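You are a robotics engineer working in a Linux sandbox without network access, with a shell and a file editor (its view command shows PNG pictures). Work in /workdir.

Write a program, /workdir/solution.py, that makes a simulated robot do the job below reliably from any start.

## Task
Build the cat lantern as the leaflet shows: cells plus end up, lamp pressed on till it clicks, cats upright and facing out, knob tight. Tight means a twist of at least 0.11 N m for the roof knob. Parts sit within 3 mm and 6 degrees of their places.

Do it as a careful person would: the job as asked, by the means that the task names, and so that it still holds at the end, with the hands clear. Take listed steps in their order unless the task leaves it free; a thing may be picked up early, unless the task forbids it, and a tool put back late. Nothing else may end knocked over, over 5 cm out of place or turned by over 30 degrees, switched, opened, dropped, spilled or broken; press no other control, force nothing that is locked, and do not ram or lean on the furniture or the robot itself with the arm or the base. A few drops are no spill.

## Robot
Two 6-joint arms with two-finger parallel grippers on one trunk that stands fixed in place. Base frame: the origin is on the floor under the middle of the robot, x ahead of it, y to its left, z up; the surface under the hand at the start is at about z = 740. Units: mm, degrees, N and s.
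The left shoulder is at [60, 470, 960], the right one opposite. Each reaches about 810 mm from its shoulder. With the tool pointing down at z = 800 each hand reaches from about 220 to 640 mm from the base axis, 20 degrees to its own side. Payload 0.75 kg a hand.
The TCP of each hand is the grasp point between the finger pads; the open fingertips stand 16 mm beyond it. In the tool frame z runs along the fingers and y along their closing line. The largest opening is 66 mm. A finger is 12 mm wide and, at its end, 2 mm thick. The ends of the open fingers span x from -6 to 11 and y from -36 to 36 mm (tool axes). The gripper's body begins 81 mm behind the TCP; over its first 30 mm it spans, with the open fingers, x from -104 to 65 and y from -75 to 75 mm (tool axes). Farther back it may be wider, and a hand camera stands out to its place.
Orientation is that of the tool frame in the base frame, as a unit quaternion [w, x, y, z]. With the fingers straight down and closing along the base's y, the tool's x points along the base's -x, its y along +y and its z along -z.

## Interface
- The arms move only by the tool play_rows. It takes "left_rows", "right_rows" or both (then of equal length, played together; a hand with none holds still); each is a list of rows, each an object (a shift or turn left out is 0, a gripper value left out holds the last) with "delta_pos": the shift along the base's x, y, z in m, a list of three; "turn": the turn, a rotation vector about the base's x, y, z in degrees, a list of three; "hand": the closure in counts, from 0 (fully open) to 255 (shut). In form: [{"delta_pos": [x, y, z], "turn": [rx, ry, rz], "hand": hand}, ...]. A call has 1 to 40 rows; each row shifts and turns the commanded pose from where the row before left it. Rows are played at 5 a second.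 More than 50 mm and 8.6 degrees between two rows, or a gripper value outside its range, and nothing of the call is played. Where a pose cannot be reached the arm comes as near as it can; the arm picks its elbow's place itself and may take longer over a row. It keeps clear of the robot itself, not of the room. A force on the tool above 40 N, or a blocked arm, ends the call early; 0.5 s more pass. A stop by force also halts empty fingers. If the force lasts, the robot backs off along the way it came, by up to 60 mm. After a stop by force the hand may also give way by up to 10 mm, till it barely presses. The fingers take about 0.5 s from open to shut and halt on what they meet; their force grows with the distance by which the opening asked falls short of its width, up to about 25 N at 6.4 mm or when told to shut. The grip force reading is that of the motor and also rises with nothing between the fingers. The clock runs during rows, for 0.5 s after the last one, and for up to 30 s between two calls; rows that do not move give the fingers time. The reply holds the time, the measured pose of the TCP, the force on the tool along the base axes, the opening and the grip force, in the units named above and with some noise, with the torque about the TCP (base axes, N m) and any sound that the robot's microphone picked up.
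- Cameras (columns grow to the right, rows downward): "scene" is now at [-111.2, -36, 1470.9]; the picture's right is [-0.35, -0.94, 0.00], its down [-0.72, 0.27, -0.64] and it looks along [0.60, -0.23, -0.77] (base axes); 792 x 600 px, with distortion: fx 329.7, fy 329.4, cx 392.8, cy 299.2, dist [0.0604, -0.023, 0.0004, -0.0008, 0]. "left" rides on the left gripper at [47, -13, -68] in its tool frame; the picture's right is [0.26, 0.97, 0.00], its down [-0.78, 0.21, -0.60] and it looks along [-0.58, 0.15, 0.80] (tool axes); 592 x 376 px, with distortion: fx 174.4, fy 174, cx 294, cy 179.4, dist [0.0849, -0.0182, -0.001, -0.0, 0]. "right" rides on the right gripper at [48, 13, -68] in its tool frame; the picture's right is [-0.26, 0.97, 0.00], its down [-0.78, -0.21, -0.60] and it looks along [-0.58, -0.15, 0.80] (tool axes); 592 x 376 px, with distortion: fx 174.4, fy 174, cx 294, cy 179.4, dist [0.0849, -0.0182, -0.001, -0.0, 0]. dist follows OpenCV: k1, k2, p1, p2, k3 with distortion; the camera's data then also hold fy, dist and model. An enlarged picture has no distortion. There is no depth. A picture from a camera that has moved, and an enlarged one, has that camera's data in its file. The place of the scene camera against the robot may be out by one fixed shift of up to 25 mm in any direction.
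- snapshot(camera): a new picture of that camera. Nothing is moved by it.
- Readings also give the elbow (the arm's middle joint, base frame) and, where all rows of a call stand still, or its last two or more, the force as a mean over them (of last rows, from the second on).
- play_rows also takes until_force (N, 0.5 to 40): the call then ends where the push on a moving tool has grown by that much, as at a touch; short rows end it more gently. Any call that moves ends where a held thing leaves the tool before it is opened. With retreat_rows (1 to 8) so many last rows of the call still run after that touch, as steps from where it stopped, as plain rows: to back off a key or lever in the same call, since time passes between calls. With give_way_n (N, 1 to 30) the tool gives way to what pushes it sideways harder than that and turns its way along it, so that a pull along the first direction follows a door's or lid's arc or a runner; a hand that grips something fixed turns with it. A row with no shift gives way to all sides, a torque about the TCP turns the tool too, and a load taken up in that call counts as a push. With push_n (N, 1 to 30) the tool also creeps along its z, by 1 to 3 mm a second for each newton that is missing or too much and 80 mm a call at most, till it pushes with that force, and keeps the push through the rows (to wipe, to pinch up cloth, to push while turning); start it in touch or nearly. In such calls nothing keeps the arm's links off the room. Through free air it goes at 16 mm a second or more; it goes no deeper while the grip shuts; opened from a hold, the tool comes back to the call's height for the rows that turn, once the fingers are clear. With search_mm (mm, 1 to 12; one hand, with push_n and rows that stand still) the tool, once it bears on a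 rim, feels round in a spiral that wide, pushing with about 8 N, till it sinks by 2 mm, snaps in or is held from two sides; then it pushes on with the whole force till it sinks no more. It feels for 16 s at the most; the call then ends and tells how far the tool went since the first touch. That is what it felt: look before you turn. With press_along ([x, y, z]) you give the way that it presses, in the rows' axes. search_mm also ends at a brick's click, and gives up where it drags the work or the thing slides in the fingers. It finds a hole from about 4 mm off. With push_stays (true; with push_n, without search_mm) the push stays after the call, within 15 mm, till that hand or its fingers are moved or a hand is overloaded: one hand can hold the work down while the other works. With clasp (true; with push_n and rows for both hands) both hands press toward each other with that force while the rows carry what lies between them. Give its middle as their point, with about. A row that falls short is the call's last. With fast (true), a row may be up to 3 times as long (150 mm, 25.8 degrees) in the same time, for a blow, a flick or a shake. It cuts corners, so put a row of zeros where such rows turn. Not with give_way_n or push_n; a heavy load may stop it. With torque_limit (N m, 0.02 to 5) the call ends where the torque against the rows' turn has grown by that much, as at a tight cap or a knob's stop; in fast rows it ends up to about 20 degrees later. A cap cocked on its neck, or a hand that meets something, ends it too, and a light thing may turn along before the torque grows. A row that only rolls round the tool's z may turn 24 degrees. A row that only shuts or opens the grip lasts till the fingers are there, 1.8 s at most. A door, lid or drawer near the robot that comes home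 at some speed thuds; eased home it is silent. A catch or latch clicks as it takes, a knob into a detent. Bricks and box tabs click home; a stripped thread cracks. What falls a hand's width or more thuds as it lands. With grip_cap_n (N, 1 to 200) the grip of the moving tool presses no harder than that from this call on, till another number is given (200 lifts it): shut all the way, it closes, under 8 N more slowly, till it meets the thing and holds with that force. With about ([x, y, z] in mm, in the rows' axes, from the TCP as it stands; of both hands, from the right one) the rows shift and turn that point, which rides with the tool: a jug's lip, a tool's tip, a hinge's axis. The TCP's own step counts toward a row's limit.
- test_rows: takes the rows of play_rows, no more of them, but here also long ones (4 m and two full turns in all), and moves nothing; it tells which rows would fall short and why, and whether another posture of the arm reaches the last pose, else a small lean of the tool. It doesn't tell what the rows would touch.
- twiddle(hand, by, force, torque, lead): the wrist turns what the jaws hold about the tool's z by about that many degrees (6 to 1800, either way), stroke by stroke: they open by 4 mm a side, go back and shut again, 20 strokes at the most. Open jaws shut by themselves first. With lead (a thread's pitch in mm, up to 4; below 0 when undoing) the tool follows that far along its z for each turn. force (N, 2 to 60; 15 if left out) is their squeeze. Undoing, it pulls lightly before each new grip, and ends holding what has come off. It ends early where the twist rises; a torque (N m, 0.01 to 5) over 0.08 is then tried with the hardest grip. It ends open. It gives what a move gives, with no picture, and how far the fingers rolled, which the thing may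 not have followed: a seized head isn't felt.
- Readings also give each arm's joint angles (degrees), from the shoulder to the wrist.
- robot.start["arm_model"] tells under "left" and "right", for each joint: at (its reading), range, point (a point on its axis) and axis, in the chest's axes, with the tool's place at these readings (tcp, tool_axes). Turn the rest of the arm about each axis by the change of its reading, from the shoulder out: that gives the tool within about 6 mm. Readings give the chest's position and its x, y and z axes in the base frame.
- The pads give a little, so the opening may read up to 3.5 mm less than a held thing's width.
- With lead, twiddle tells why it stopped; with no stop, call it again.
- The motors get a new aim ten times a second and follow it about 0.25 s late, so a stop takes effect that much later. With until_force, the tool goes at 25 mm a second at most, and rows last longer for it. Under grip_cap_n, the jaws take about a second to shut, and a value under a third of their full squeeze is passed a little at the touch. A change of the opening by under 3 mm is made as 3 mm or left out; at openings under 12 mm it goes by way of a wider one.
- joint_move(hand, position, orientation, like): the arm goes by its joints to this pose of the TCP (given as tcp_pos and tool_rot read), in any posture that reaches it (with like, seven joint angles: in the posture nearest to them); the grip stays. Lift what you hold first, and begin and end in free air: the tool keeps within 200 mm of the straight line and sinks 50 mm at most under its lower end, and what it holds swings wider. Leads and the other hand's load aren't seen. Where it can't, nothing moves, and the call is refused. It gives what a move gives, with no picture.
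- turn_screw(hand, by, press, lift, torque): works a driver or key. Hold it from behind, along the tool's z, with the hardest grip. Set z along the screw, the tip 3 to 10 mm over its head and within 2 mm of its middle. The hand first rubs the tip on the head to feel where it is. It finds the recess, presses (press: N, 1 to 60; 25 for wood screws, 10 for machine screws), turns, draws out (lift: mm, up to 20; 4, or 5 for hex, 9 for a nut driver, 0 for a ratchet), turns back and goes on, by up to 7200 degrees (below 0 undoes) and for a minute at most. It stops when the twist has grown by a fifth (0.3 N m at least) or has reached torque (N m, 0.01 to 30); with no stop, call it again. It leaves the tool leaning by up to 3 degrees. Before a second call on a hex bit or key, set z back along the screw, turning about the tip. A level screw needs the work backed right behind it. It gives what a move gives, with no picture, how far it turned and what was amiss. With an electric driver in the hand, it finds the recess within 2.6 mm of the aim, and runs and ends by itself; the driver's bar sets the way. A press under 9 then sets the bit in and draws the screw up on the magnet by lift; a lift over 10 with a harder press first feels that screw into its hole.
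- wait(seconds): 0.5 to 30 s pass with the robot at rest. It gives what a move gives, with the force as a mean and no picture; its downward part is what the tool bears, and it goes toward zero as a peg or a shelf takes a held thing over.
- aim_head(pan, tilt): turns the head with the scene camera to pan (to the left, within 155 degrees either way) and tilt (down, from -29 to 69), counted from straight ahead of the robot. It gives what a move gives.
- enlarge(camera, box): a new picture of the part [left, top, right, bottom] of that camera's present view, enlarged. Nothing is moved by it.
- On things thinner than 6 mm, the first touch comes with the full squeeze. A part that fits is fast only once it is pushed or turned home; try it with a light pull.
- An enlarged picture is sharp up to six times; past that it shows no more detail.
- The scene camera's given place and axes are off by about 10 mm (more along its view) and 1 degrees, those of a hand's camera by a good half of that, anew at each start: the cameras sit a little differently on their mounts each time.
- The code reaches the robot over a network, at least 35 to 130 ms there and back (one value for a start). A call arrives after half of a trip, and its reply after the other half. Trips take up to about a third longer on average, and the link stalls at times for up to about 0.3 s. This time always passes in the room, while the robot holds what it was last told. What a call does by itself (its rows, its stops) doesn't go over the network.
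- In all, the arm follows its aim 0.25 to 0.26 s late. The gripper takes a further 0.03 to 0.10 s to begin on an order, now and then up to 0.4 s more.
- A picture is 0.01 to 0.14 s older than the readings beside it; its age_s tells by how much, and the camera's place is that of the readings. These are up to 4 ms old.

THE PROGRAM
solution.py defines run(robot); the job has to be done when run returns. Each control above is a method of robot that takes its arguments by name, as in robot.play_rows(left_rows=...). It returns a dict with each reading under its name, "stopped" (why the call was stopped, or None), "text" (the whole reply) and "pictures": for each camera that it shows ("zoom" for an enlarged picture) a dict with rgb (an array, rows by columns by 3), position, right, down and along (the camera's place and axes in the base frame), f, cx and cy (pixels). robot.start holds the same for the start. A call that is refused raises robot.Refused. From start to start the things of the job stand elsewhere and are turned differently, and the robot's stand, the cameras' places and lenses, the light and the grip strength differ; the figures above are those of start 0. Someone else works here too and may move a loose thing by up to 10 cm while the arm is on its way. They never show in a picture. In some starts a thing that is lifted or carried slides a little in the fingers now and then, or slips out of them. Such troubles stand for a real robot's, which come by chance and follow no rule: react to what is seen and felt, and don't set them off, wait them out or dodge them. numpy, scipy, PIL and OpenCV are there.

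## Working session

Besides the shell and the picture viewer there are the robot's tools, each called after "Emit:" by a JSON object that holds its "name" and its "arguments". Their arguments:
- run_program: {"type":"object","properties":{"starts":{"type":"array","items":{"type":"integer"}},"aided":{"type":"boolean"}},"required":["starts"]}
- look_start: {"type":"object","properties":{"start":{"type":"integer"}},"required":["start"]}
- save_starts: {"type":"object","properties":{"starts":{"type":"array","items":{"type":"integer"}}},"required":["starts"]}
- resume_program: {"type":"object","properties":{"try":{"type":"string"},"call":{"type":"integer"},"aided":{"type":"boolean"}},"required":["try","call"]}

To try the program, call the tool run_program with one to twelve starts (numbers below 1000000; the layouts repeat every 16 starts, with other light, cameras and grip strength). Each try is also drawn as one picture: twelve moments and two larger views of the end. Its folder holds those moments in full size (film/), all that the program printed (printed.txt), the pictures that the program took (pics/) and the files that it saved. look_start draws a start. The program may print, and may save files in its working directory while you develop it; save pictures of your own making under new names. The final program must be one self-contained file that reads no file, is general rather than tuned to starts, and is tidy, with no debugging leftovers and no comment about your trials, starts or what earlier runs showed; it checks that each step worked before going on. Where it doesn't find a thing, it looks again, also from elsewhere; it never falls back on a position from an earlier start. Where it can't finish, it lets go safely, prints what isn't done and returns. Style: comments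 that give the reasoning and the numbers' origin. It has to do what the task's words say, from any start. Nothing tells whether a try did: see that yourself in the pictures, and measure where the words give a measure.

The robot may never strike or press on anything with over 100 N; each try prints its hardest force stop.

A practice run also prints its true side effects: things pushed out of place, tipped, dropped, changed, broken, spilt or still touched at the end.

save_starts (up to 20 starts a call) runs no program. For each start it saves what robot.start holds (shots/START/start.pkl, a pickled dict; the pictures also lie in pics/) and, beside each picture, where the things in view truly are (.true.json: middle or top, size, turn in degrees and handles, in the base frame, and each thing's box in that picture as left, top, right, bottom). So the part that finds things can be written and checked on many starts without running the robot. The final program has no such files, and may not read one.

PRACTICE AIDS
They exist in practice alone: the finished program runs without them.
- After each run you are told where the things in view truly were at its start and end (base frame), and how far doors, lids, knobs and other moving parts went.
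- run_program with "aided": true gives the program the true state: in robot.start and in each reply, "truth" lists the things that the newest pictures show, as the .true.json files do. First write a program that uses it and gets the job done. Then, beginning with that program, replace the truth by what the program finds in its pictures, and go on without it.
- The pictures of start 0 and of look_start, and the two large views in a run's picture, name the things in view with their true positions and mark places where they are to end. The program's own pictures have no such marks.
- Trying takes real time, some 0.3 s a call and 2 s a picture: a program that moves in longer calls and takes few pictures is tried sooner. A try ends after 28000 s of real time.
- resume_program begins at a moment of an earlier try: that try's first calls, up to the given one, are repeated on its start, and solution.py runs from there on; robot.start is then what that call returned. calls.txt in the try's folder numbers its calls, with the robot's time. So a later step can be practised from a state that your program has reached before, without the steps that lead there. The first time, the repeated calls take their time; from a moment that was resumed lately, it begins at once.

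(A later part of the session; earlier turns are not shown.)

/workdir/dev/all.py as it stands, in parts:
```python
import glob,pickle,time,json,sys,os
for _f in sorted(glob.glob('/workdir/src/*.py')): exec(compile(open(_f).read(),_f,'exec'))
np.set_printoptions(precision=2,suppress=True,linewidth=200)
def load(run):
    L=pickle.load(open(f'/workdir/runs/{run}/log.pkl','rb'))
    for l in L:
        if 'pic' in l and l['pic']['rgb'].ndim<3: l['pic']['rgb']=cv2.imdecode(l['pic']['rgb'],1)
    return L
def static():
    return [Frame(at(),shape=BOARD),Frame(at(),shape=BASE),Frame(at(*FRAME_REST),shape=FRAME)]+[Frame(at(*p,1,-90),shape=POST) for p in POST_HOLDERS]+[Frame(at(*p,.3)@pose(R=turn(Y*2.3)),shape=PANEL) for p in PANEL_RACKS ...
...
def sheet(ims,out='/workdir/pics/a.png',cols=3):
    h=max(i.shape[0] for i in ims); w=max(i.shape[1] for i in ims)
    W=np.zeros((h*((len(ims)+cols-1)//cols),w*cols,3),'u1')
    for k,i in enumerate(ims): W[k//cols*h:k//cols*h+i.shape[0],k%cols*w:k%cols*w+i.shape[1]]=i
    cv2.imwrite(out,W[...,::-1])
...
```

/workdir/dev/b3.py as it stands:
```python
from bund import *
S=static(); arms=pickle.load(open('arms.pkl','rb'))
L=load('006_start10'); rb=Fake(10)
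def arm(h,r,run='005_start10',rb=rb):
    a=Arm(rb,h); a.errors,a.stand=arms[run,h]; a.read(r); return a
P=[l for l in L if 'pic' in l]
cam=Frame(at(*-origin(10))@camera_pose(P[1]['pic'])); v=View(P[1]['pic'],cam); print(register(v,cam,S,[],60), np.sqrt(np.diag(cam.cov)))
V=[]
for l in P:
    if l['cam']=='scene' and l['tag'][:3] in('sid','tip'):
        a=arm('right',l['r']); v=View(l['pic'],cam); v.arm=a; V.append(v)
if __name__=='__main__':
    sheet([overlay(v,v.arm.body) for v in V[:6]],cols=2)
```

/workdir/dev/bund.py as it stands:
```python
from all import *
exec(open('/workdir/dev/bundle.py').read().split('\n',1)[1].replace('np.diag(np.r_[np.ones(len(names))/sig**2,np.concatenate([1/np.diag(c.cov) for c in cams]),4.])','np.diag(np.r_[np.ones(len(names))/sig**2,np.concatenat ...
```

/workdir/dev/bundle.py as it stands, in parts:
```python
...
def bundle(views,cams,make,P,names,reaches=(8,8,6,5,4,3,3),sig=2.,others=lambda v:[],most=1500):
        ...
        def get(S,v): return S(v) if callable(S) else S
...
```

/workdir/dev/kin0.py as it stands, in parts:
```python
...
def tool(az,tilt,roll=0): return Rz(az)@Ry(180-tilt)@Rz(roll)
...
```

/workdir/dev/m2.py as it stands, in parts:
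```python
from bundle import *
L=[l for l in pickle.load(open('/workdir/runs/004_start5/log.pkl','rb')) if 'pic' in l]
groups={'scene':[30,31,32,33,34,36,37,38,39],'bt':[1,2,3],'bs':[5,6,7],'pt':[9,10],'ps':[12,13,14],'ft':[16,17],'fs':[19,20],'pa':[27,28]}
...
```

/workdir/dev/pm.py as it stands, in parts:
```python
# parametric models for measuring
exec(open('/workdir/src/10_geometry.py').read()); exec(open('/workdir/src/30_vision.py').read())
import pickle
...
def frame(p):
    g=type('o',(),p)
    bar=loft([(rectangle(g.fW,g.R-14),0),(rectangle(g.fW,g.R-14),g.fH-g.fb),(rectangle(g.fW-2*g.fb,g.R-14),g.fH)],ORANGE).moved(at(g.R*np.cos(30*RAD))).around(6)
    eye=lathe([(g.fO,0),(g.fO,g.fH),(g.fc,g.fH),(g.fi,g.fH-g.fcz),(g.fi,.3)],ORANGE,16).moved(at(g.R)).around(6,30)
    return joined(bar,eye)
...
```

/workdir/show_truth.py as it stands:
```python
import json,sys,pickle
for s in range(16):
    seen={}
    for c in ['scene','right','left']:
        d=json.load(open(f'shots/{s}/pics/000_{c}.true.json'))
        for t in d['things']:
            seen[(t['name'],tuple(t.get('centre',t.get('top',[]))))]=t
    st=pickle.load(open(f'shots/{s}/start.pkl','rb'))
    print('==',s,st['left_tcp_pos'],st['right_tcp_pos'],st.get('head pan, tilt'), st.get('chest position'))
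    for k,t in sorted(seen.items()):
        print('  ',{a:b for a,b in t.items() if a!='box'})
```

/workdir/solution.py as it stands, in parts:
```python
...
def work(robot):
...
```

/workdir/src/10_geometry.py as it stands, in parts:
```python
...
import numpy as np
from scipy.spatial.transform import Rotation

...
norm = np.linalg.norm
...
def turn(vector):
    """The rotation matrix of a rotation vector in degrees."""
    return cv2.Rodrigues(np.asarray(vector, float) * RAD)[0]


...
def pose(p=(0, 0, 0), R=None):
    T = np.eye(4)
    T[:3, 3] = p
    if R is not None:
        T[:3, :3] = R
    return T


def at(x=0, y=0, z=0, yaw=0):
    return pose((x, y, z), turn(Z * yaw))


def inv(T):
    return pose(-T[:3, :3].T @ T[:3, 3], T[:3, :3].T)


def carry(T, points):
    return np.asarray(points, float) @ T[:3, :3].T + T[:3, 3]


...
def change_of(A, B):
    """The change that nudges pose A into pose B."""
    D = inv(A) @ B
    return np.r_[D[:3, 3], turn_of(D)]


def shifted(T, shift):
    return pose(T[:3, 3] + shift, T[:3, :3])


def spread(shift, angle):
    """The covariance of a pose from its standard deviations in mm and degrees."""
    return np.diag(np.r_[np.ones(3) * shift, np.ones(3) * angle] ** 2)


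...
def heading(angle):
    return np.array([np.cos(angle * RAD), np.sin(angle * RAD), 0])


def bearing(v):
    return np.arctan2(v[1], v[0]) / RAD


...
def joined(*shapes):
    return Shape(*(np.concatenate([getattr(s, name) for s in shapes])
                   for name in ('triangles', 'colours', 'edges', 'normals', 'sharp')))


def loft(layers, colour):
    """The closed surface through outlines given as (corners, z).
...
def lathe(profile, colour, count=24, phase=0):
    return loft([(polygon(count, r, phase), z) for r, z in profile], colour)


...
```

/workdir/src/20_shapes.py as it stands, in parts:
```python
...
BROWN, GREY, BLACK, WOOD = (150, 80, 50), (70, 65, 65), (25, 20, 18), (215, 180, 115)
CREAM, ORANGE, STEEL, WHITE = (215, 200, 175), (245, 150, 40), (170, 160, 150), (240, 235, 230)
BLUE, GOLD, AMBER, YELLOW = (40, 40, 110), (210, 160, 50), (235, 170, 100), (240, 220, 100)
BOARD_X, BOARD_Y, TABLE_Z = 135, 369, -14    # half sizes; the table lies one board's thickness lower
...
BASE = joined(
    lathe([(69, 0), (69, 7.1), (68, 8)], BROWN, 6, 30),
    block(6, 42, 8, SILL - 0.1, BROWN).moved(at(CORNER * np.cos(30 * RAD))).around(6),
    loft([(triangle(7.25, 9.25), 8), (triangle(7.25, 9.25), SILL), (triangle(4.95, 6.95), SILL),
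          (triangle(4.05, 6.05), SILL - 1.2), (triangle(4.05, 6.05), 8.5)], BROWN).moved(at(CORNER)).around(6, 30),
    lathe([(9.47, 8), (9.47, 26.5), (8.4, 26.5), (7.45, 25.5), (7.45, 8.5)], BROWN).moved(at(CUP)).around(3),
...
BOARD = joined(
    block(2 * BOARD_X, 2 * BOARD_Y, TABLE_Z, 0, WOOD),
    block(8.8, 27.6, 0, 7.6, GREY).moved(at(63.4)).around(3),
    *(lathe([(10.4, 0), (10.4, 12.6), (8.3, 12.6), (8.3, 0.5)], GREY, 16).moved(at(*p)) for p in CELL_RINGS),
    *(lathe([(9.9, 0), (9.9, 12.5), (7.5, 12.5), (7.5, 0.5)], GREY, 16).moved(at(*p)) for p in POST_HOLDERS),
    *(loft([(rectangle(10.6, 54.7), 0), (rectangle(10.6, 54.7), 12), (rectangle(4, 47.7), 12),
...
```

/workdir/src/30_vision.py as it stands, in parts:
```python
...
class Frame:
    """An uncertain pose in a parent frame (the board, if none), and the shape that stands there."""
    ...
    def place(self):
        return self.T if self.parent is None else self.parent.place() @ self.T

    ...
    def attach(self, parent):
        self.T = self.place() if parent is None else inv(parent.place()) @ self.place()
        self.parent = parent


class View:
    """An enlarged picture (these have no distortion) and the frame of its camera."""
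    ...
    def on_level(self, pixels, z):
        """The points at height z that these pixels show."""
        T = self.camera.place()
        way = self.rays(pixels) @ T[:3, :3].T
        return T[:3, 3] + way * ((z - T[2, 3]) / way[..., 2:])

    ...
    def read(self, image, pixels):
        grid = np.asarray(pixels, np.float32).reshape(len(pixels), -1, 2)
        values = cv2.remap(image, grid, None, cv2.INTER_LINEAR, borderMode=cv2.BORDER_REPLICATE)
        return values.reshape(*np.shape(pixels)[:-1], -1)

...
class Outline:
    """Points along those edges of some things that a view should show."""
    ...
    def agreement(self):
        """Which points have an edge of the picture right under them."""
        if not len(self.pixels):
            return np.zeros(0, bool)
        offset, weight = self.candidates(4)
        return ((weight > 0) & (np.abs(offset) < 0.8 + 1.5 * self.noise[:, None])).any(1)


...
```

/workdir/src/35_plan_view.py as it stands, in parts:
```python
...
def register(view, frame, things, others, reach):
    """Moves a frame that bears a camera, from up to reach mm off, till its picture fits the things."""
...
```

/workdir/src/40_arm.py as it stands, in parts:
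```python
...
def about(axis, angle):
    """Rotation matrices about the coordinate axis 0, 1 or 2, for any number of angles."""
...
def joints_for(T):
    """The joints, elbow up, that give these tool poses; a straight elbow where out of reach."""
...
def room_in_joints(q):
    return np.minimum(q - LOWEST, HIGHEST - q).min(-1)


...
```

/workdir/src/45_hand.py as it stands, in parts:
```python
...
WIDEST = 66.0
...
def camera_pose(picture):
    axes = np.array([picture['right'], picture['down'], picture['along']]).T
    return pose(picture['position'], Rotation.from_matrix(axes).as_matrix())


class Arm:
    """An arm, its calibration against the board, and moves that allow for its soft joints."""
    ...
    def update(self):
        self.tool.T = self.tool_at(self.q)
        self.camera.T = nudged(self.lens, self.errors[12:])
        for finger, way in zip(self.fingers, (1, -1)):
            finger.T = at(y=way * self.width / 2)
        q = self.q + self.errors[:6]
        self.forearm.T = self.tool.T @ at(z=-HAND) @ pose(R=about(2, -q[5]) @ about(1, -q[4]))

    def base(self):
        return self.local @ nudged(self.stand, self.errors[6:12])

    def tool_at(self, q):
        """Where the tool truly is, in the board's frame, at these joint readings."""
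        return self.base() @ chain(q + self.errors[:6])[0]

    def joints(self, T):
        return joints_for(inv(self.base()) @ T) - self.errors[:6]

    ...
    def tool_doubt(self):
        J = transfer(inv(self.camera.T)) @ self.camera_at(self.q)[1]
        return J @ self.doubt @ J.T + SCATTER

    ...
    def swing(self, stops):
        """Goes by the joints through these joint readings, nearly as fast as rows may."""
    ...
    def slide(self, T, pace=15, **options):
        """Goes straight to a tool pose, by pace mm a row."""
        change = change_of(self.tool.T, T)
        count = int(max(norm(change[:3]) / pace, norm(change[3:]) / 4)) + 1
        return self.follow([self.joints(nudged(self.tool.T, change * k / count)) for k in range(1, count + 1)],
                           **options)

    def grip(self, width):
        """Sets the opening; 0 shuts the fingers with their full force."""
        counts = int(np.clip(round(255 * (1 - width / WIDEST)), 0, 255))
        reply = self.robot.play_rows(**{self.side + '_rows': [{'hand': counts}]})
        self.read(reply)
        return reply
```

View /workdir/pics/a.png

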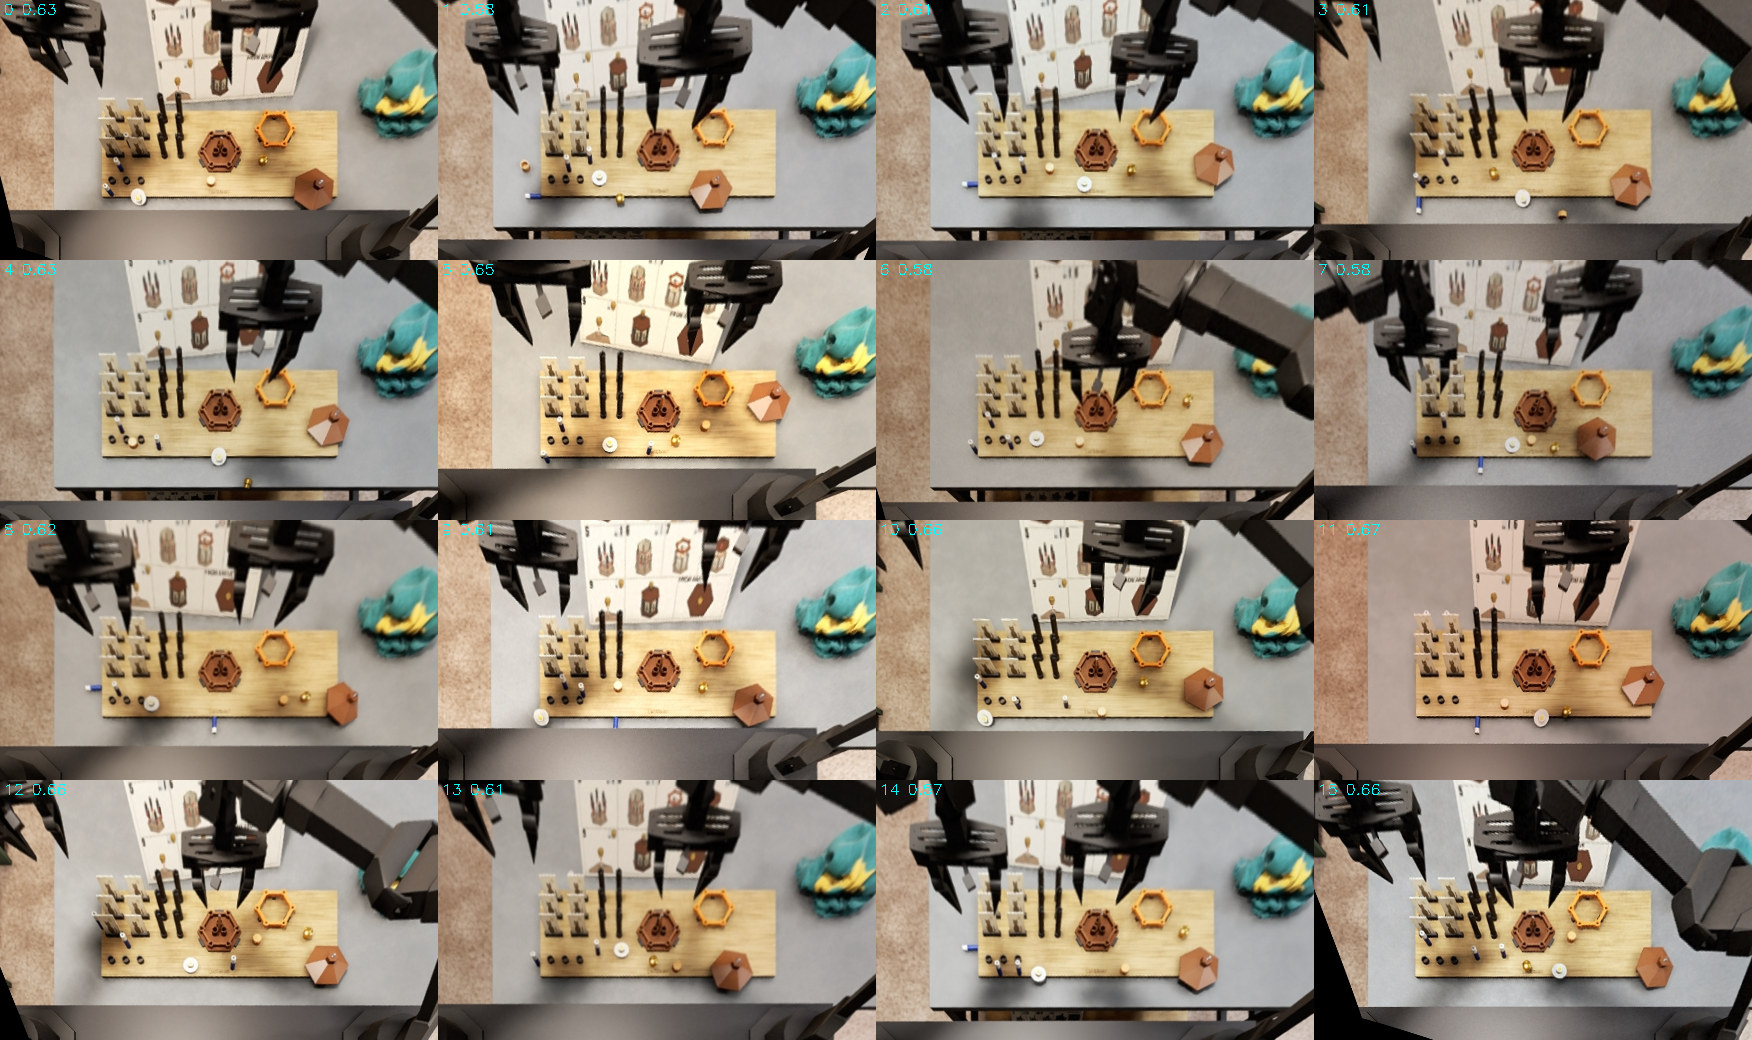

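```bash
cd /workdir
cat > src/25_gripper.py <<'E'
# ---------------------------------------------------------------- the robot and the room
# The hand is measured in the scene camera's pictures and given in the tool's frame.

def slab(x0, x1, y0, y1):
    return np.array([[x1, y1], [x0, y1], [x0, y0], [x1, y0]], float)


def box(x0, x1, y0, y1, z0, z1):
    return loft([(slab(x0, x1, y0, y1), z0), (slab(x0, x1, y0, y1), z1)], GREY)


def finger(way):
    """A finger whose tip touches y = 0, from sections (z, x from, x to, y from, y to)."""
    sections = [(-78, -15, 21, 7, 32), (-56, -27, 25, 7.4, 33), (-42, -22.8, 20, 6, 27.7), (16, -1.6, 8.5, 0, 1.7)]
    return loft([(slab(x0, x1, *sorted((way * y0, way * y1))), z) for z, x0, x1, y0, y1 in sections], GREY)


FINGERS = [finger(1), finger(-1)]
# The rail, the wrist, the housing and its stalk on the back of the hand, and the hand's camera.
PALMS = {side: joined(box(-20, 22, -75, 75, -111, -75), box(-28, 28, -28, 28, -200, -111),
                      box(-106, -55, -23, 23, -142, -92), box(-55, -20, -18, 18, -135, -88),
                      box(34, 66, y - 15, y + 15, -92, -60)) for side, y in (('left', -13), ('right', 13))}
LOWER_ARM = box(-42, 42, -34, 34, -300, 22)
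PINCH = np.array([3.4, 0, 11])                   # the middle of the pads, 5 mm behind the tips
DECK = box(-150, 180, -620, 620, 700, 835)       # the plate that the arms stand on, in the robot's frame
# The leaflet leans back behind the board; this wedge holds it wherever it is put.
LEAFLET = loft([(slab(138 + z / 2, 400, -330, 330), z) for z in range(0, 300, 20)], WHITE)
E
cat > src/50_room.py <<'E'
# ---------------------------------------------------------------- keeping clear

def sprinkled(shape, gap):
    """Points all over a shape, about gap mm apart."""
    points = []
    for a, b, c in shape.triangles:
        steps = np.linspace(0, 1, int(2 * max(norm(b - a), norm(c - a), norm(c - b)) / gap) + 2)
        u, v = (w[np.add.outer(steps, steps) < 1.001, None] for w in np.meshgrid(steps, steps))
        points.append(a + u * (b - a) + v * (c - a))
    points = np.concatenate([shape.triangles.reshape(-1, 3), *points])
    return points[np.unique(np.floor(points / gap), axis=0, return_index=True)[1]]


TIP_POINTS = sprinkled(FINGERS[0], 3)
TIP_POINTS = TIP_POINTS[TIP_POINTS[:, 2] > -16]
ROOT_POINTS = sprinkled(FINGERS[0], 8)
ROOT_POINTS = ROOT_POINTS[ROOT_POINTS[:, 2] < -14]
PALM_POINTS = {side: sprinkled(shape, 12) for side, shape in PALMS.items()}


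def hand_points(side, width):
    """Points on the fingers' ends, on their roots and on the rest of the hand."""
    pairs = [np.r_[p + Y * width / 2, p * [1, -1, 1] - Y * width / 2] for p in (TIP_POINTS, ROOT_POINTS)]
    return [*pairs, PALM_POINTS[side]]


class Room:
    """The height of what stands on the table, on a millimetre grid in the board's frame."""

    CORNER, SIZE = np.array([-480, -760]), (900, 1520)

    def __init__(self, things):
        heights = np.full(self.SIZE[::-1], TABLE_Z, np.float32)
        triangles = np.concatenate([carry(t.place(), t.shape.triangles) for t in things])
        triangles = triangles[np.cross(triangles[:, 1] - triangles[:, 0], triangles[:, 2] - triangles[:, 0])[:, 2] > 1e-6]
        spots = np.round((triangles[..., :2] - self.CORNER) * 16).astype(np.int32)
        tops = triangles[..., 2].max(1)
        for k in np.argsort(tops):
            cv2.fillConvexPoly(heights, spots[k], float(tops[k]), cv2.LINE_8, 4)
        self.grown = {0: heights}

    def height(self, points, margin=0):
        """The greatest height within margin mm of each point."""
        if margin not in self.grown:
            less = max(m for m in self.grown if m < margin)
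            disc = cv2.getStructuringElement(cv2.MORPH_ELLIPSE, (2 * (margin - less) + 1,) * 2)
            self.grown[margin] = cv2.dilate(self.grown[less], disc)
        u, v = (np.clip((points[..., k] - self.CORNER[k] + 0.5).astype(np.int32), 0, self.SIZE[k] - 1) for k in (0, 1))
        return self.grown[margin][v, u]

    def clear(self, poses, points, margin):
        """For each pose, whether these points of its frame stay margin mm from everything."""
        poses = poses.astype(np.float32)
        placed = np.float32(points) @ poses[:, :3, :3].transpose(0, 2, 1) + poses[:, None, :3, 3]
        return (placed[..., 2] > self.height(placed, margin) + margin).all(1)

    def takes_hand(self, poses, side, width, margins):
        """For each tool pose, whether the fingers' ends, their roots and the palm keep their margins."""
        good = np.ones(len(poses), bool)
        for points, margin in zip(hand_points(side, width), margins):
            good[good] = self.clear(poses[good], points, margin)
        return good
E
cat > dev/harness.py <<'E'

# ---- dev harness (not part of the final program)
import pickle, time, builtins, traceback, sys
np.set_printoptions(precision=2,suppress=True,linewidth=200)
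_OUT=[]; _LOG=[]; _STATE={'t':0,'n':0,'pic':0}
def dbg(*a):
    _OUT.append('%6.1f #%d '%(_STATE['t'],_STATE['n'])+' '.join(('%.2f'%x if isinstance(x,(float,np.floating)) else str(x)) for x in a))
    with open('out.txt','a') as f: f.write(_OUT[-1]+'\n')
def overlay(v,things,others=(),title=''):
    im=v.rgb.astype('u1').copy()
    if things:
        o=Outline(v,list(things),list(others),most=1500); ok=o.agreement()
        for q,a in zip(o.pixels,ok): cv2.circle(im,tuple(np.round(q*8).astype(int)),5,(0,255,0) if a else (255,0,255),-1,cv2.LINE_AA,3)
    cv2.putText(im,title,(3,14),0,.5,(0,255,255),1)
    return im
def keep(v,things,others=(),title=''):
    _STATE['pic']+=1
    cv2.imwrite('o%04d_%d.jpg'%(_STATE['n'],_STATE['pic']),overlay(v,things,others,'#%d %s'%(_STATE['n'],title))[...,::-1],[1,88])
class Spy:
    def __init__(s,r): s._r=r; s.start=r.start; s.Refused=r.Refused; _LOG.append(('start',{},r.start))
    def __getattr__(s,n):
        f=getattr(s._r,n)
        def g(**k):
            r=f(**k); _STATE['n']+=1; _STATE['t']=r.get('t',_STATE['t'])
            c={a:b for a,b in r.items() if a!='pictures'}
            c['pictures']={a:{x:y for x,y in p.items() if x!='rgb'} for a,p in r.get('pictures',{}).items()}
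            _LOG.append((n,k,c))
            extra=[x for x in r['text'].split('\n') if x.split(':')[0] not in r and 'joints allow' not in x and x.strip()]
            if n not in('enlarge','snapshot') and(r.get('stopped') or extra): dbg('   reply',n,r.get('stopped'),extra)
            return r
        return g
_run=run
def run(robot):
    t=time.time(); c=time.process_time()
    try: _run(Spy(robot))
    except Exception: dbg(traceback.format_exc())
    finally:
        pickle.dump(_LOG,open('log.pkl','wb'))
        dbg('END real %.0f cpu %.0f'%(time.time()-t,time.process_time()-c))
        builtins.print('\n'.join(x[:200] for x in _OUT[-3:]))
E
cat > build.py <<'E'
import glob,sys,re
# build.py            -> final solution.py
# build.py dev [file] -> with the logging harness (and an experiment that redefines run)
src='\n\n'.join(open(f).read() for f in sorted(glob.glob('/workdir/src/*.py')))
if len(sys.argv)>1:
    src=re.sub(r'(?m)^(\s*)#dbg ',r'\1',src)
    for f in sys.argv[2:]: src+='\n'+open(f).read()
    src+=open('/workdir/dev/harness.py').read()
else:
    src=re.sub(r'(?m)^\s*#dbg .*\n','',src)
compile(src,'solution.py','exec')
open('/workdir/solution.py','w').write(src); print(len(src.split('\n')),'lines')
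E
cd dev; python -c "
from all import *
t=time.time(); print([len(p) for p in hand_points('left',20)]); r=Room(static()+[Frame(at(),shape=LEAFLET)]); print(time.time()-t); 
for m in (1,3,5,8,12): r.height(Z,m)
print(time.time()-t)
P=np.array([at(i,0,150)@pose(R=turn(Y*180)) for i in range(1000)]); t=time.time(); print(r.takes_hand(P,'left',20,(1,5,8)).sum(),time.time()-t)
"; cd ..; python show_truth.py 2>/dev/null | head -5; python - <<'E'
import json
for t in json.load(open('/workdir/shots/10/pics/000_scene.true.json')): print(t) 
E
```

```text
[436, 350, 510]
0.006299257278442383
0.034210205078125
659 0.025822162628173828
== 0 [357.5, 215.7, 1019.9] [334.8, -112.4, 1049.8] [-20.6, 50.3] [0.0, -0.1, 960.0]
   {'name': 'alkaline cell', 'centre': [262.0, 258.0, 779.0], 'size': [14.0, 14.0, 50.0], 'yaw': -111.0, 'tilt': 0, 'foot_top_z': [754.0, 804.0]}
   {'name': 'alkaline cell', 'centre': [338.0, 227.0, 779.0], 'size': [14.0, 14.0, 50.0], 'yaw': -43.0, 'tilt': 0, 'foot_top_z': [754.0, 804.0]}
   {'name': 'alkaline cell', 'centre': [411.0, 197.0, 779.0], 'size': [14.0, 14.0, 50.0], 'yaw': 80.0, 'tilt': 0, 'foot_top_z': [754.0, 804.0]}
   {'name': 'cat panel', 'centre': [383.0, 165.0, 789.0], 'size': [46.0, 3.0, 71.0], 'yaw': -90.0, 'tilt': 2, 'foot_top_z': [754.0, 825.0]}
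time_s
things
```

```bash
cd /workdir/dev; cat > b6.py <<'E'
from all import *
L=[l for l in load('004_start5') if 'pic' in l]
ims=[]
for i in (21,23,25)+tuple(range(29,38)):
    im=L[i]['pic']['rgb'].copy(); im=cv2.resize(im,(592,int(592*im.shape[0]/im.shape[1]))); cv2.putText(im,'%d %s'%(i,L[i]['tag']),(3,14),0,.5,(0,255,255),1); ims.append(im)
sheet(ims)
E
python b6.py
```

```text
(no output)
```

View /workdir/pics/a.png

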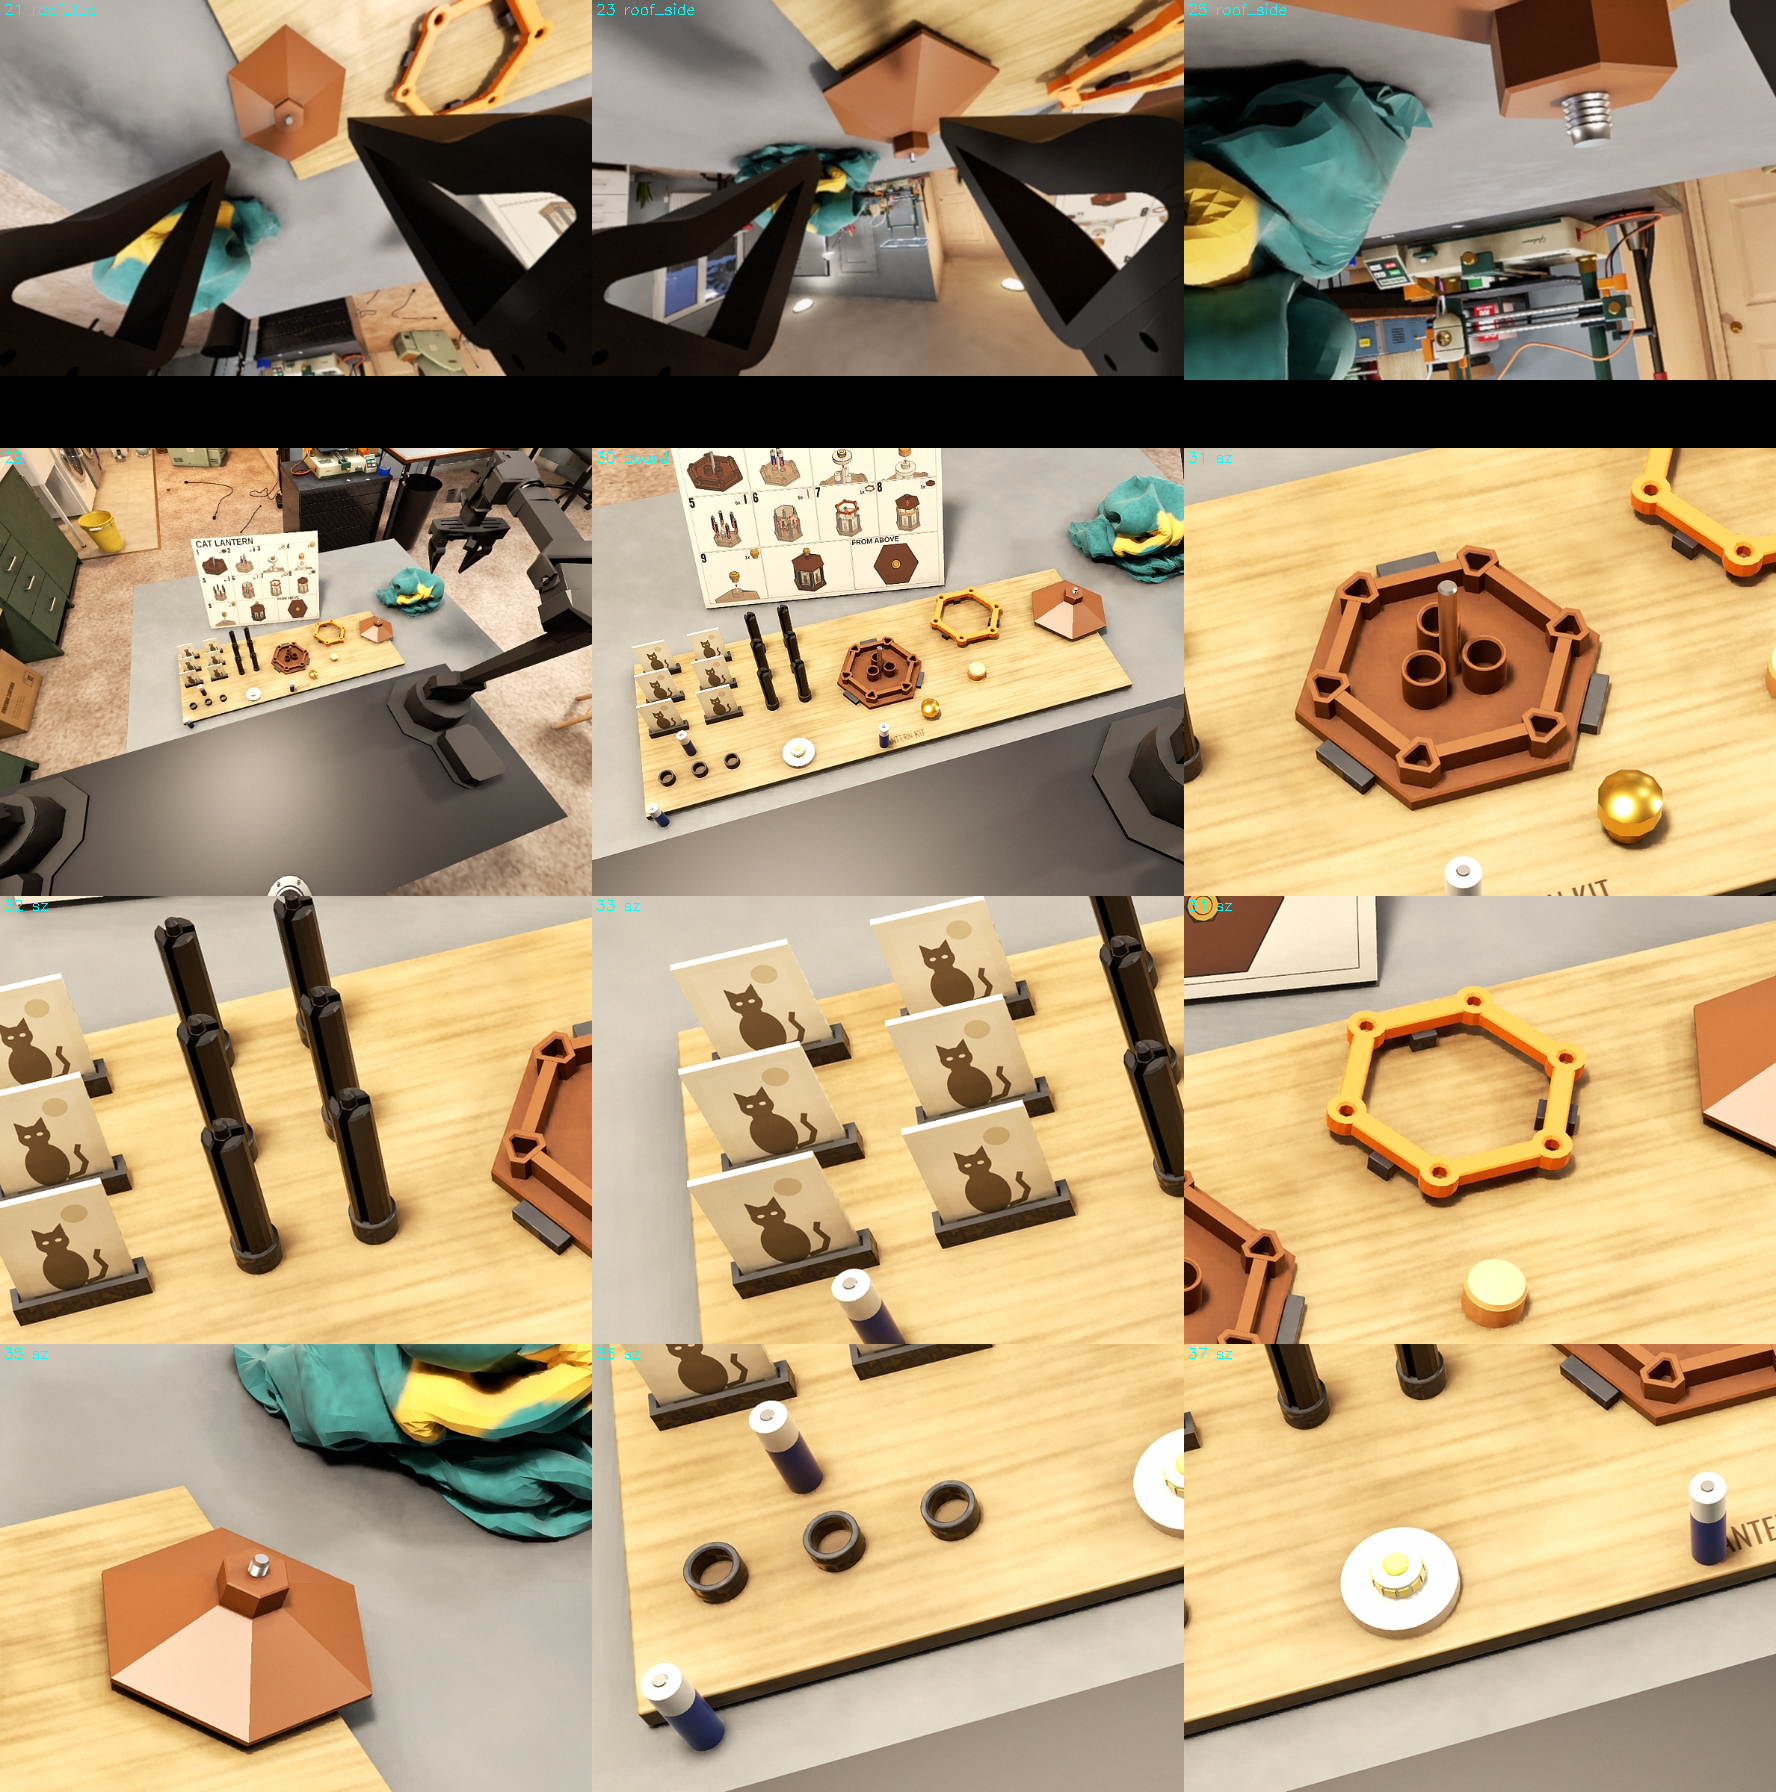

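```bash
cd /workdir; cat >> src/20_shapes.py <<'E'
CELL = lathe([(7, 0), (7, 35), (7, 49), (2.6, 49), (2.6, 50)], [BLUE, BLUE, WHITE, WHITE, STEEL, STEEL])
LAMP = lathe([(23.5, 0), (23.5, 8), (11, 8), (11, 16), (5, 16), (5, 18)], WHITE, 32)
DIFFUSER = lathe([(13.5, 0), (13.5, 16), (12, 18)], AMBER)
KNOB = lathe([(10, 0), (10, 8), (13.5, 8), (13.5, 17), (8, 22)], GOLD)
ROOF = joined(lathe([(68, 3), (68, 6), (15.6, 34), (15.6, 47)], BROWN, 6, 30), lathe([(4, 47), (4, 56)], STEEL, 12))
E
cat > src/60_bench.py <<'E'
# ---------------------------------------------------------------- looking and moving at the bench

class Trouble(Exception):
    """A step did not work."""


UPRIGHT = pose(R=turn(Y * 180))                  # the tool pointing straight down


def pointing(azimuth, tilt, roll=0):
    """The tool's axes when it leans out by tilt toward azimuth, rolled about its own z."""
    return about(2, azimuth) @ about(1, 180 - tilt) @ about(2, roll)


class Bench:
    """The robot, the board before it and the things that are known to be there."""

    def __init__(self, robot):
        self.robot = robot
        self.arms = [Arm(robot, 'right'), Arm(robot, 'left')]
        self.eye = Frame(np.eye(4))
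        self.deck = Frame(np.eye(4), shape=DECK)
        self.board, self.base = Frame(at(), shape=BOARD), Frame(at(), shape=BASE)
        self.parts = []

    def other(self, arm):
        return self.arms[arm is self.arms[0]]

    def solids(self):
        return [self.board, self.base, self.deck, *self.parts, *self.arms[0].body, *self.arms[1].body]

    def room(self, without=()):
        things = [p for p in self.parts if p.parent is None and p not in without]
        return Room([self.board, self.base, self.deck, Frame(at(), shape=LEAFLET), *things])

    def look(self, arm, points=None, most=6):
        """A picture from an arm's camera, or the scene camera, enlarged on these points."""
        name, camera = (arm.side, arm.camera) if arm else ('scene', self.eye)
        lens = self.robot.start['pictures'][name]
        size = np.array(lens['rgb'].shape[1::-1])
        middle, half = size / 2, size / 2
        if points is not None:
            seen = carry(inv(camera.place()), points)
            flat = np.clip(seen[:, :2] / np.maximum(seen[:, 2:], 1), -2, 2)
            pixels = flat * (1 + lens['dist'][0] * (flat ** 2).sum(1, keepdims=True)) * lens['f']
            pixels = np.clip(pixels + [lens['cx'], lens['cy']], 0, size)
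            half = half * np.clip(((np.ptp(pixels, axis=0) + 12) / size).max(), 1 / most, 1)
            middle = np.clip((pixels.min(0) + pixels.max(0)) / 2, half, size - half)
        reply = self.robot.enlarge(camera=name, box=np.round(np.r_[middle - half, middle + half]).astype(int).tolist())
        return View(reply['pictures']['zoom'], camera)

    def rest_joints(self, arm):
        """Beside the board's end and high over it, where the arm hides nothing from the scene camera."""
        return joints_for(pose((235, 20 * arm.sign, 110), pointing(0, 10)))

    def rest(self, arm):
        if np.abs(arm.q - self.rest_joints(arm)).max() > 3:
            self.travel(arm, self.rest_joints(arm))

    def passable(self, arm, path, room, crowd):
        """Whether the arm and what it holds keep clear along these joint readings."""
        poses = np.array([arm.tool_at(q) for q in path])
        tips, roots, palm = hand_points(arm.side, arm.width)
        load = [carry(p.T, p.points) for p in self.parts if p.parent is arm.tool]
        forearms = np.array([T @ arm.wrist(q) for T, q in zip(poses, path)])
        bodies = [(poses, np.concatenate([tips[::3], roots, *load]), 4), (poses, palm, 6), (forearms, FOREARM_POINTS, 10)]
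        # Fast rows cut corners, so away from its ends the path needs a wider berth.
        gone = norm(poses[:, None, :3, 3] - poses[[0, -1], :3, 3], axis=2).min(1)
        for frames, points, margin in bodies:
            if not (room.clear(frames[1:], points, margin).all() and room.clear(frames[gone > 45], points, 18).all()):
                return False
            placed = points[::3] @ frames[:, :3, :3].transpose(0, 2, 1) + frames[:, None, :3, 3]
            gaps = crowd.query(placed, distance_upper_bound=41)[0].min(1)
            if (gaps < np.clip(gone * 0.6, 10, 40))[1:].any():
                return False
        return True

    def travel(self, arm, goal):
        """Takes an arm to these joint readings: straight if it can, else over the things or round them."""
        room, other = self.room(), self.other(arm)
        crowd = cKDTree(np.concatenate(
            [carry(other.tool.T, np.concatenate(hand_points(other.side, other.width))),
             carry(other.forearm.T, FOREARM_POINTS),
             *(carry(p.place(), p.points) for p in self.parts if p.parent is other.tool)]))

        def moved(q, rise, back):
            T = arm.tool_at(q)
            for inward in range(0, 200, 15):
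                near = arm.joints(shifted(T, Z * rise - T[:3, 2] * back - inward * heading(q[0])))
                if near[2] > LOWEST[2]:
                    break
            return np.clip(near, LOWEST, HIGHEST)

        routes = [[goal]]
        for rise, back in ((50, 0), (0, 70), (100, 0), (50, 120), (160, 0)):
            first, last = moved(arm.q, rise, back), moved(goal, rise, back)
            routes += [[first, goal], [last, goal], [first, last, goal]]
        routes += [[first, self.rest_joints(arm), last, goal] for first, last, _ in routes[3::3]]
        for stops in routes:
            legs = zip([arm.q] + stops, stops)
            path = np.concatenate([np.linspace(a, b, int(np.abs((b - a) * [9, 9, 7, 4, 4, 2]).max() / 14) + 2) for a, b in legs])
            if self.passable(arm, path, room, crowd):
                #dbg dbg('travel',arm.side,len(stops),goal)
                if arm.swing(stops)['stopped']:
                    raise Trouble(f'the {arm.side} arm met something on its way')
                return
        raise Trouble(f'no clear way for the {arm.side} arm')

    def find_board(self):
        """Clears the view, and finds the board with the scene camera."""
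        for arm in self.arms:
            arm.swing([self.rest_joints(arm)])
        self.robot.aim_head(pan=0, tilt=50)
        for _ in range(3):
            picture = self.robot.enlarge(camera='scene', box=[132, 90, 660, 490])['pictures']['zoom']
            # The search spans 220 mm round the middle of both arms' reach, over a table 740 mm high.
            self.eye.T = at(-430, 60, TABLE_Z - 740) @ camera_pose(picture)
            things = [self.board, self.base, *self.parts]
            if register(View(picture, self.eye), self.eye, things, [], 220) > 0.45:
                break
        else:
            raise Trouble('the board with the kit is not in view')
        self.deck.T = self.eye.T @ inv(camera_pose(picture))
        self.deck.T = at(*self.deck.T[:2, 3], TABLE_Z - 740, bearing(self.deck.T[:, 0]))
        for arm in self.arms:
            arm.stand = self.deck.T @ arm.shoulder
            arm.update()

    def calibrate(self, arm):
        """Looks at the board with the wrist in several postures; returns the views."""
        things, views = [self.board, self.base, *self.parts], []
        aim = np.array([10, 190, 20] if arm.sign > 0 else [0, -40, 10])
        outward = bearing(aim - arm.stand[:3, 3])
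        for aside, tilt, roll in ((0, 25, 0), (0, 45, 75), (50, 40, -20), (-45, 35, 10), (0, 15, -80), (0, 55, -10)):
            R = pointing(outward + aside * arm.sign, tilt, roll)
            poses = np.array([pose(aim - R[:, 2] * far, R) for far in range(150, 330, 15)])
            good = (room_in_joints(arm.joints(poses)) > 0) & self.room().takes_hand(poses, arm.side, WIDEST, (60, 60, 60))
            if not good.any():
                continue
            self.travel(arm, arm.joints(poses[good][0]))
            view = self.look(arm, carry(pose(aim), np.r_[np.eye(3), -np.eye(3)] * [130, 130, 20]), most=1.6)
            if views:
                arm.tool.cov = arm.tool_doubt()
                agree, _, (arm.tool.cov,) = fit([view], things, [arm.tool], self.solids())
            else:
                agree = register(view, arm.tool, things, arm.body, 100)
            #dbg dbg('cal',arm.side,agree,change_of(arm.tool_at(arm.q),arm.tool.T)); keep(view,things,self.solids(),'cal')
            if agree > 0.45:
                view.camera = Frame(arm.camera.place())
                views.append(view)
                arm.calibrate()
            arm.update()
        if len(views) < 4:
            raise Trouble(f'the {arm.side} camera does not make out the board')
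        self.deck.T = arm.base() @ inv(arm.shoulder)
        return views

    def settle(self, arm, goal, point=PINCH, within=0.4, tries=5):
        """Corrects the tool's pose till a point of it is within so many mm of its aim, sideways."""
        for _ in range(tries + 1):
            miss = carry(goal, point) - carry(arm.tool.T, point)
            #dbg dbg('settle',miss,change_of(arm.tool.T,goal)[3:],arm.joints(goal)-arm.q)
            if norm(miss * [1, 1, 0.3]) < within and norm(change_of(arm.tool.T, goal)[3:]) < 0.6 or _ == tries:
                return norm(miss)
            arm.slide(goal)
E
python - <<'E'
import re
s=open('/workdir/src/45_hand.py').read()
s=s.replace('''        q = self.q + self.errors[:6]
        self.forearm.T = self.tool.T @ at(z=-HAND) @ pose(R=about(2, -q[5]) @ about(1, -q[4]))
''','''        self.forearm.T = self.tool.T @ self.wrist(self.q)

    def wrist(self, q):
        """The forearm's end in the tool's frame."""
        q = q + self.errors[:6]
        return pose(-HAND * Z, about(2, -q[5]) @ about(1, -q[4]))
''')
open('/workdir/src/45_hand.py','w').write(s)
s=open('/workdir/src/50_room.py').read()
s=s.replace("for side, shape in PALMS.items()}\n","for side, shape in PALMS.items()}\nFOREARM_POINTS = sprinkled(LOWER_ARM, 22)\n")
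open('/workdir/src/50_room.py','w').write(s)
s=open('/workdir/src/10_geometry.py').read()
s=s.replace("from scipy.spatial.transform","from scipy.spatial import cKDTree\nfrom scipy.spatial.transform")
open('/workdir/src/10_geometry.py','w').write(s)
E
cd dev; cat > b7.py <<'E'
from b3 import *
P=[l for l in L if 'pic' in l]
v=View(P[1]['pic'],cam); ims=[]
for sh,px,z,yaw in((LAMP,(89,455),14,0),(KNOB,(537,342),15,0),(DIFFUSER,(433,420),14,0),(ROOF,(712,328),55,10),(CELL,(329,389),50,0),(CELL,(187,401),50,0),(CELL,(94,353),50,0)):
    p=v.on_level(px,z); f=Frame(at(p[0],p[1],0,yaw),spread((3,3,.3),(.2,.2,15 if sh is ROOF else .1)),shape=sh)
    print(fit([v],[f],[f],S)[:2],f.T[:3,3],bearing(f.T[:,0])); S.append(f)
sheet([overlay(v,S[-7:],S,sc=2)],cols=1)
E
python b7.py; python ../show_truth.py | grep -A17 '== 10 ' | cut -c1-150
```

```text
0.7448979591836735 [1.57 1.74 0.44 0.12 0.1  0.03]
(np.float64(0.4787234042553192), 94) [-140.15  343.75    0.04] -7.626197565103297e-05
(np.float64(0.65), 40) [ -33.14 -147.54    0.01] 1.9532539747387093e-05
(np.float64(0.7708333333333334), 48) [-125.67  -18.76   -0.01] 0.00015983023202542588
(np.float64(0.6666666666666666), 174) [ -51.94 -336.53    0.07] 31.347224923003754
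(np.float64(0.8611111111111112), 36) [-102.96   91.14   -0.  ] 0.00016231067192566323
(np.float64(0.9473684210526315), 38) [-106.04  238.78    0.02] -3.2879533368796424e-05
(np.float64(0.8974358974358975), 39) [-40.99 346.97   0.02] -8.563165224940245e-05Traceback (most recent call last):
  File "/workdir/dev/../show_truth.py", line 5, in <module>
    d=json.load(open(f'shots/{s}/pics/000_{c}.true.json'))
                ~~~~^^^^^^^^^^^^^^^^^^^^^^^^^^^^^^^^^^^^^
FileNotFoundError: [Errno 2] No such file or directory: 'shots/0/pics/000_scene.true.json'
```

```bash
cd /workdir; cat > dev/x1.py <<'E'
def mk(shape,T):
    f=Frame(T,shape=shape); f.points=sprinkled(shape,5); return f
def note(tag,v,b):
    _LOG.append(('note',dict(tag=tag,n=_STATE['n'],cam=v.camera.place(),tools=[a.tool.T for a in b.arms],widths=[a.width for a in b.arms],parts=[p.place() for p in b.parts]),{}))
def run(robot):
    b=Bench(robot)
    b.parts=[mk(FRAME,at(*FRAME_REST))]+[mk(POST,at(*p,1,-90)) for p in POST_HOLDERS]+[mk(PANEL,at(*p,.3)@pose(R=turn(Y*2.3))) for p in PANEL_RACKS]
    b.find_board()
    lamp,knob,dif,roof,c1,c2,c3=loose=[mk(LAMP,at(-140.2,343.7)),mk(KNOB,at(-33.1,-147.5)),mk(DIFFUSER,at(-125.7,-18.8)),mk(ROOF,at(-52,-336.5,0,31.3)),mk(CELL,at(-103,91.1)),mk(CELL,at(-106,238.8)),mk(CELL,at(-41,347))]
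    R,Lf=b.arms
    for a in b.arms: b.calibrate(a); dbg(a.errors); b.rest(a)
    b.parts+=loose
    def around(p,r): return carry(p.place(),p.shape.middle+np.r_[np.eye(3),-np.eye(3)]*r)
    jobs=[('knob',knob,R,[0,0,12.5],45,0,27),('dif',dif,R,[0,0,9],45,0,27),('roof',roof,R,[0,0,42],1.3,0,27),('frame',b.parts[0],R,[-46.8,0,5.5],90,0,10),
          ('lamp',lamp,Lf,[0,0,7],-30,0,47),('cell',c1,Lf,[0,0,38],-60,0,14),('post',b.parts[1],Lf,[0,0,72],-60,0,17),('panel',b.parts[8],Lf,[0,0,58],-90,0,3)]
    for name,p,a,pt,az,tilt,w in jobs:
      try:
        o=b.other(a); c=carry(p.T,pt)
        if name in('knob','dif','roof','lamp','cell'):
            out=bearing(c-a.stand[:3,3])
            for aside,tl in((40,45),(-40,40)):
                Rm=pointing(out+aside,tl); T=pose(c-Rm[:,2]*(75 if name!='roof' else 110),Rm)
                if room_in_joints(a.joints(T))>0 and b.room().takes_hand(T[None],a.side,66,(10,10,15))[0]:
                    b.travel(a,a.joints(T)); v=b.look(a,around(p,p.shape.radius*1.1)); note(name+'_rest',v,b)
        Rm=pointing(az,tilt); G=pose(c-Rm@PINCH,Rm); pre=G@at(z=-45)
        a.grip(min(66,w+18)); b.travel(a,a.joints(pre)); b.settle(a,pre,within=.6,tries=2)
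        v=b.look(a,around(p,p.shape.radius*1.1)); note(name+'_pre',v,b)
        T0=p.T; p.cov=spread((2,2,.3),(.2,.2,3)); r=fit([v],[p],[p],b.solids()); dbg(name,'fit',r[:2],change_of(T0,p.T)); keep(v,[p],b.solids(),name)
        c=carry(p.T,pt); G=pose(c-Rm@PINCH,Rm)
        a.slide(G@at(z=-6)); b.settle(a,G,within=.5,tries=3)
        r=a.grip(0); dbg('gripped',name,a.width,r[a.side+'_finger_force'],change_of(G,a.tool.T))
        G=a.tool.T; p.attach(a.tool)
        a.slide(shifted(G,Z*25),8); a.slide(shifted(G,Z*60)); dbg('lifted',a.width)
        v=b.look(a,around(p,p.shape.radius*1.1)); note(name+'_held',v,b); keep(v,[p],b.solids(),name)
        v=b.look(None,around(p,40)); note(name+'_held',v,b); keep(v,[p],b.solids(),name)
        mid=np.array([-60,30,290.]); s=-a.sign
        for roll in (0,-70*s):
            Rm=pointing(90*s,80,roll); b.travel(a,a.joints(pose(mid-Y*s*20,Rm)))
            if roll==0:
                far=np.abs(carry(p.T,p.points)[:,2]).max()
                Ro=pointing(-90*s,85,0); b.travel(o,o.joints(pose(mid+Y*s*(far+45)+Z*(5-far*.2)-X*(47 if name=='frame' else 0),Ro)))
            v=b.look(None,around(p,40)); note(name+'_air',v,b); keep(v,[p],b.solids(),name)
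            v=b.look(o,around(p,p.shape.radius*1.1)); note(name+'_air',v,b); keep(v,[p],b.solids(),name)
            v=b.look(a,around(p,p.shape.radius*1.1)); note(name+'_air',v,b)
        b.rest(o)
        b.travel(a,a.joints(shifted(G,Z*45)))
        hover=18 if name in('post','panel') else 5
        a.slide(shifted(G,Z*hover)); b.settle(a,shifted(G,Z*hover),within=.4,tries=4)
        a.slide(G,4); dbg('down',change_of(G,a.tool.T),a.force)
        a.grip(min(66,w+18)); p.attach(None); a.slide(a.tool.T@at(z=-50))
        v=b.look(a,around(p,p.shape.radius*1.1)); keep(v,[p],b.solids(),name+' back')
        if name=='frame': b.rest(a)
      except Trouble as e: dbg('TROUBLE',name,e); 
      if p.parent: return
E
python build.py dev dev/x1.py
```

```text
1140 lines
```

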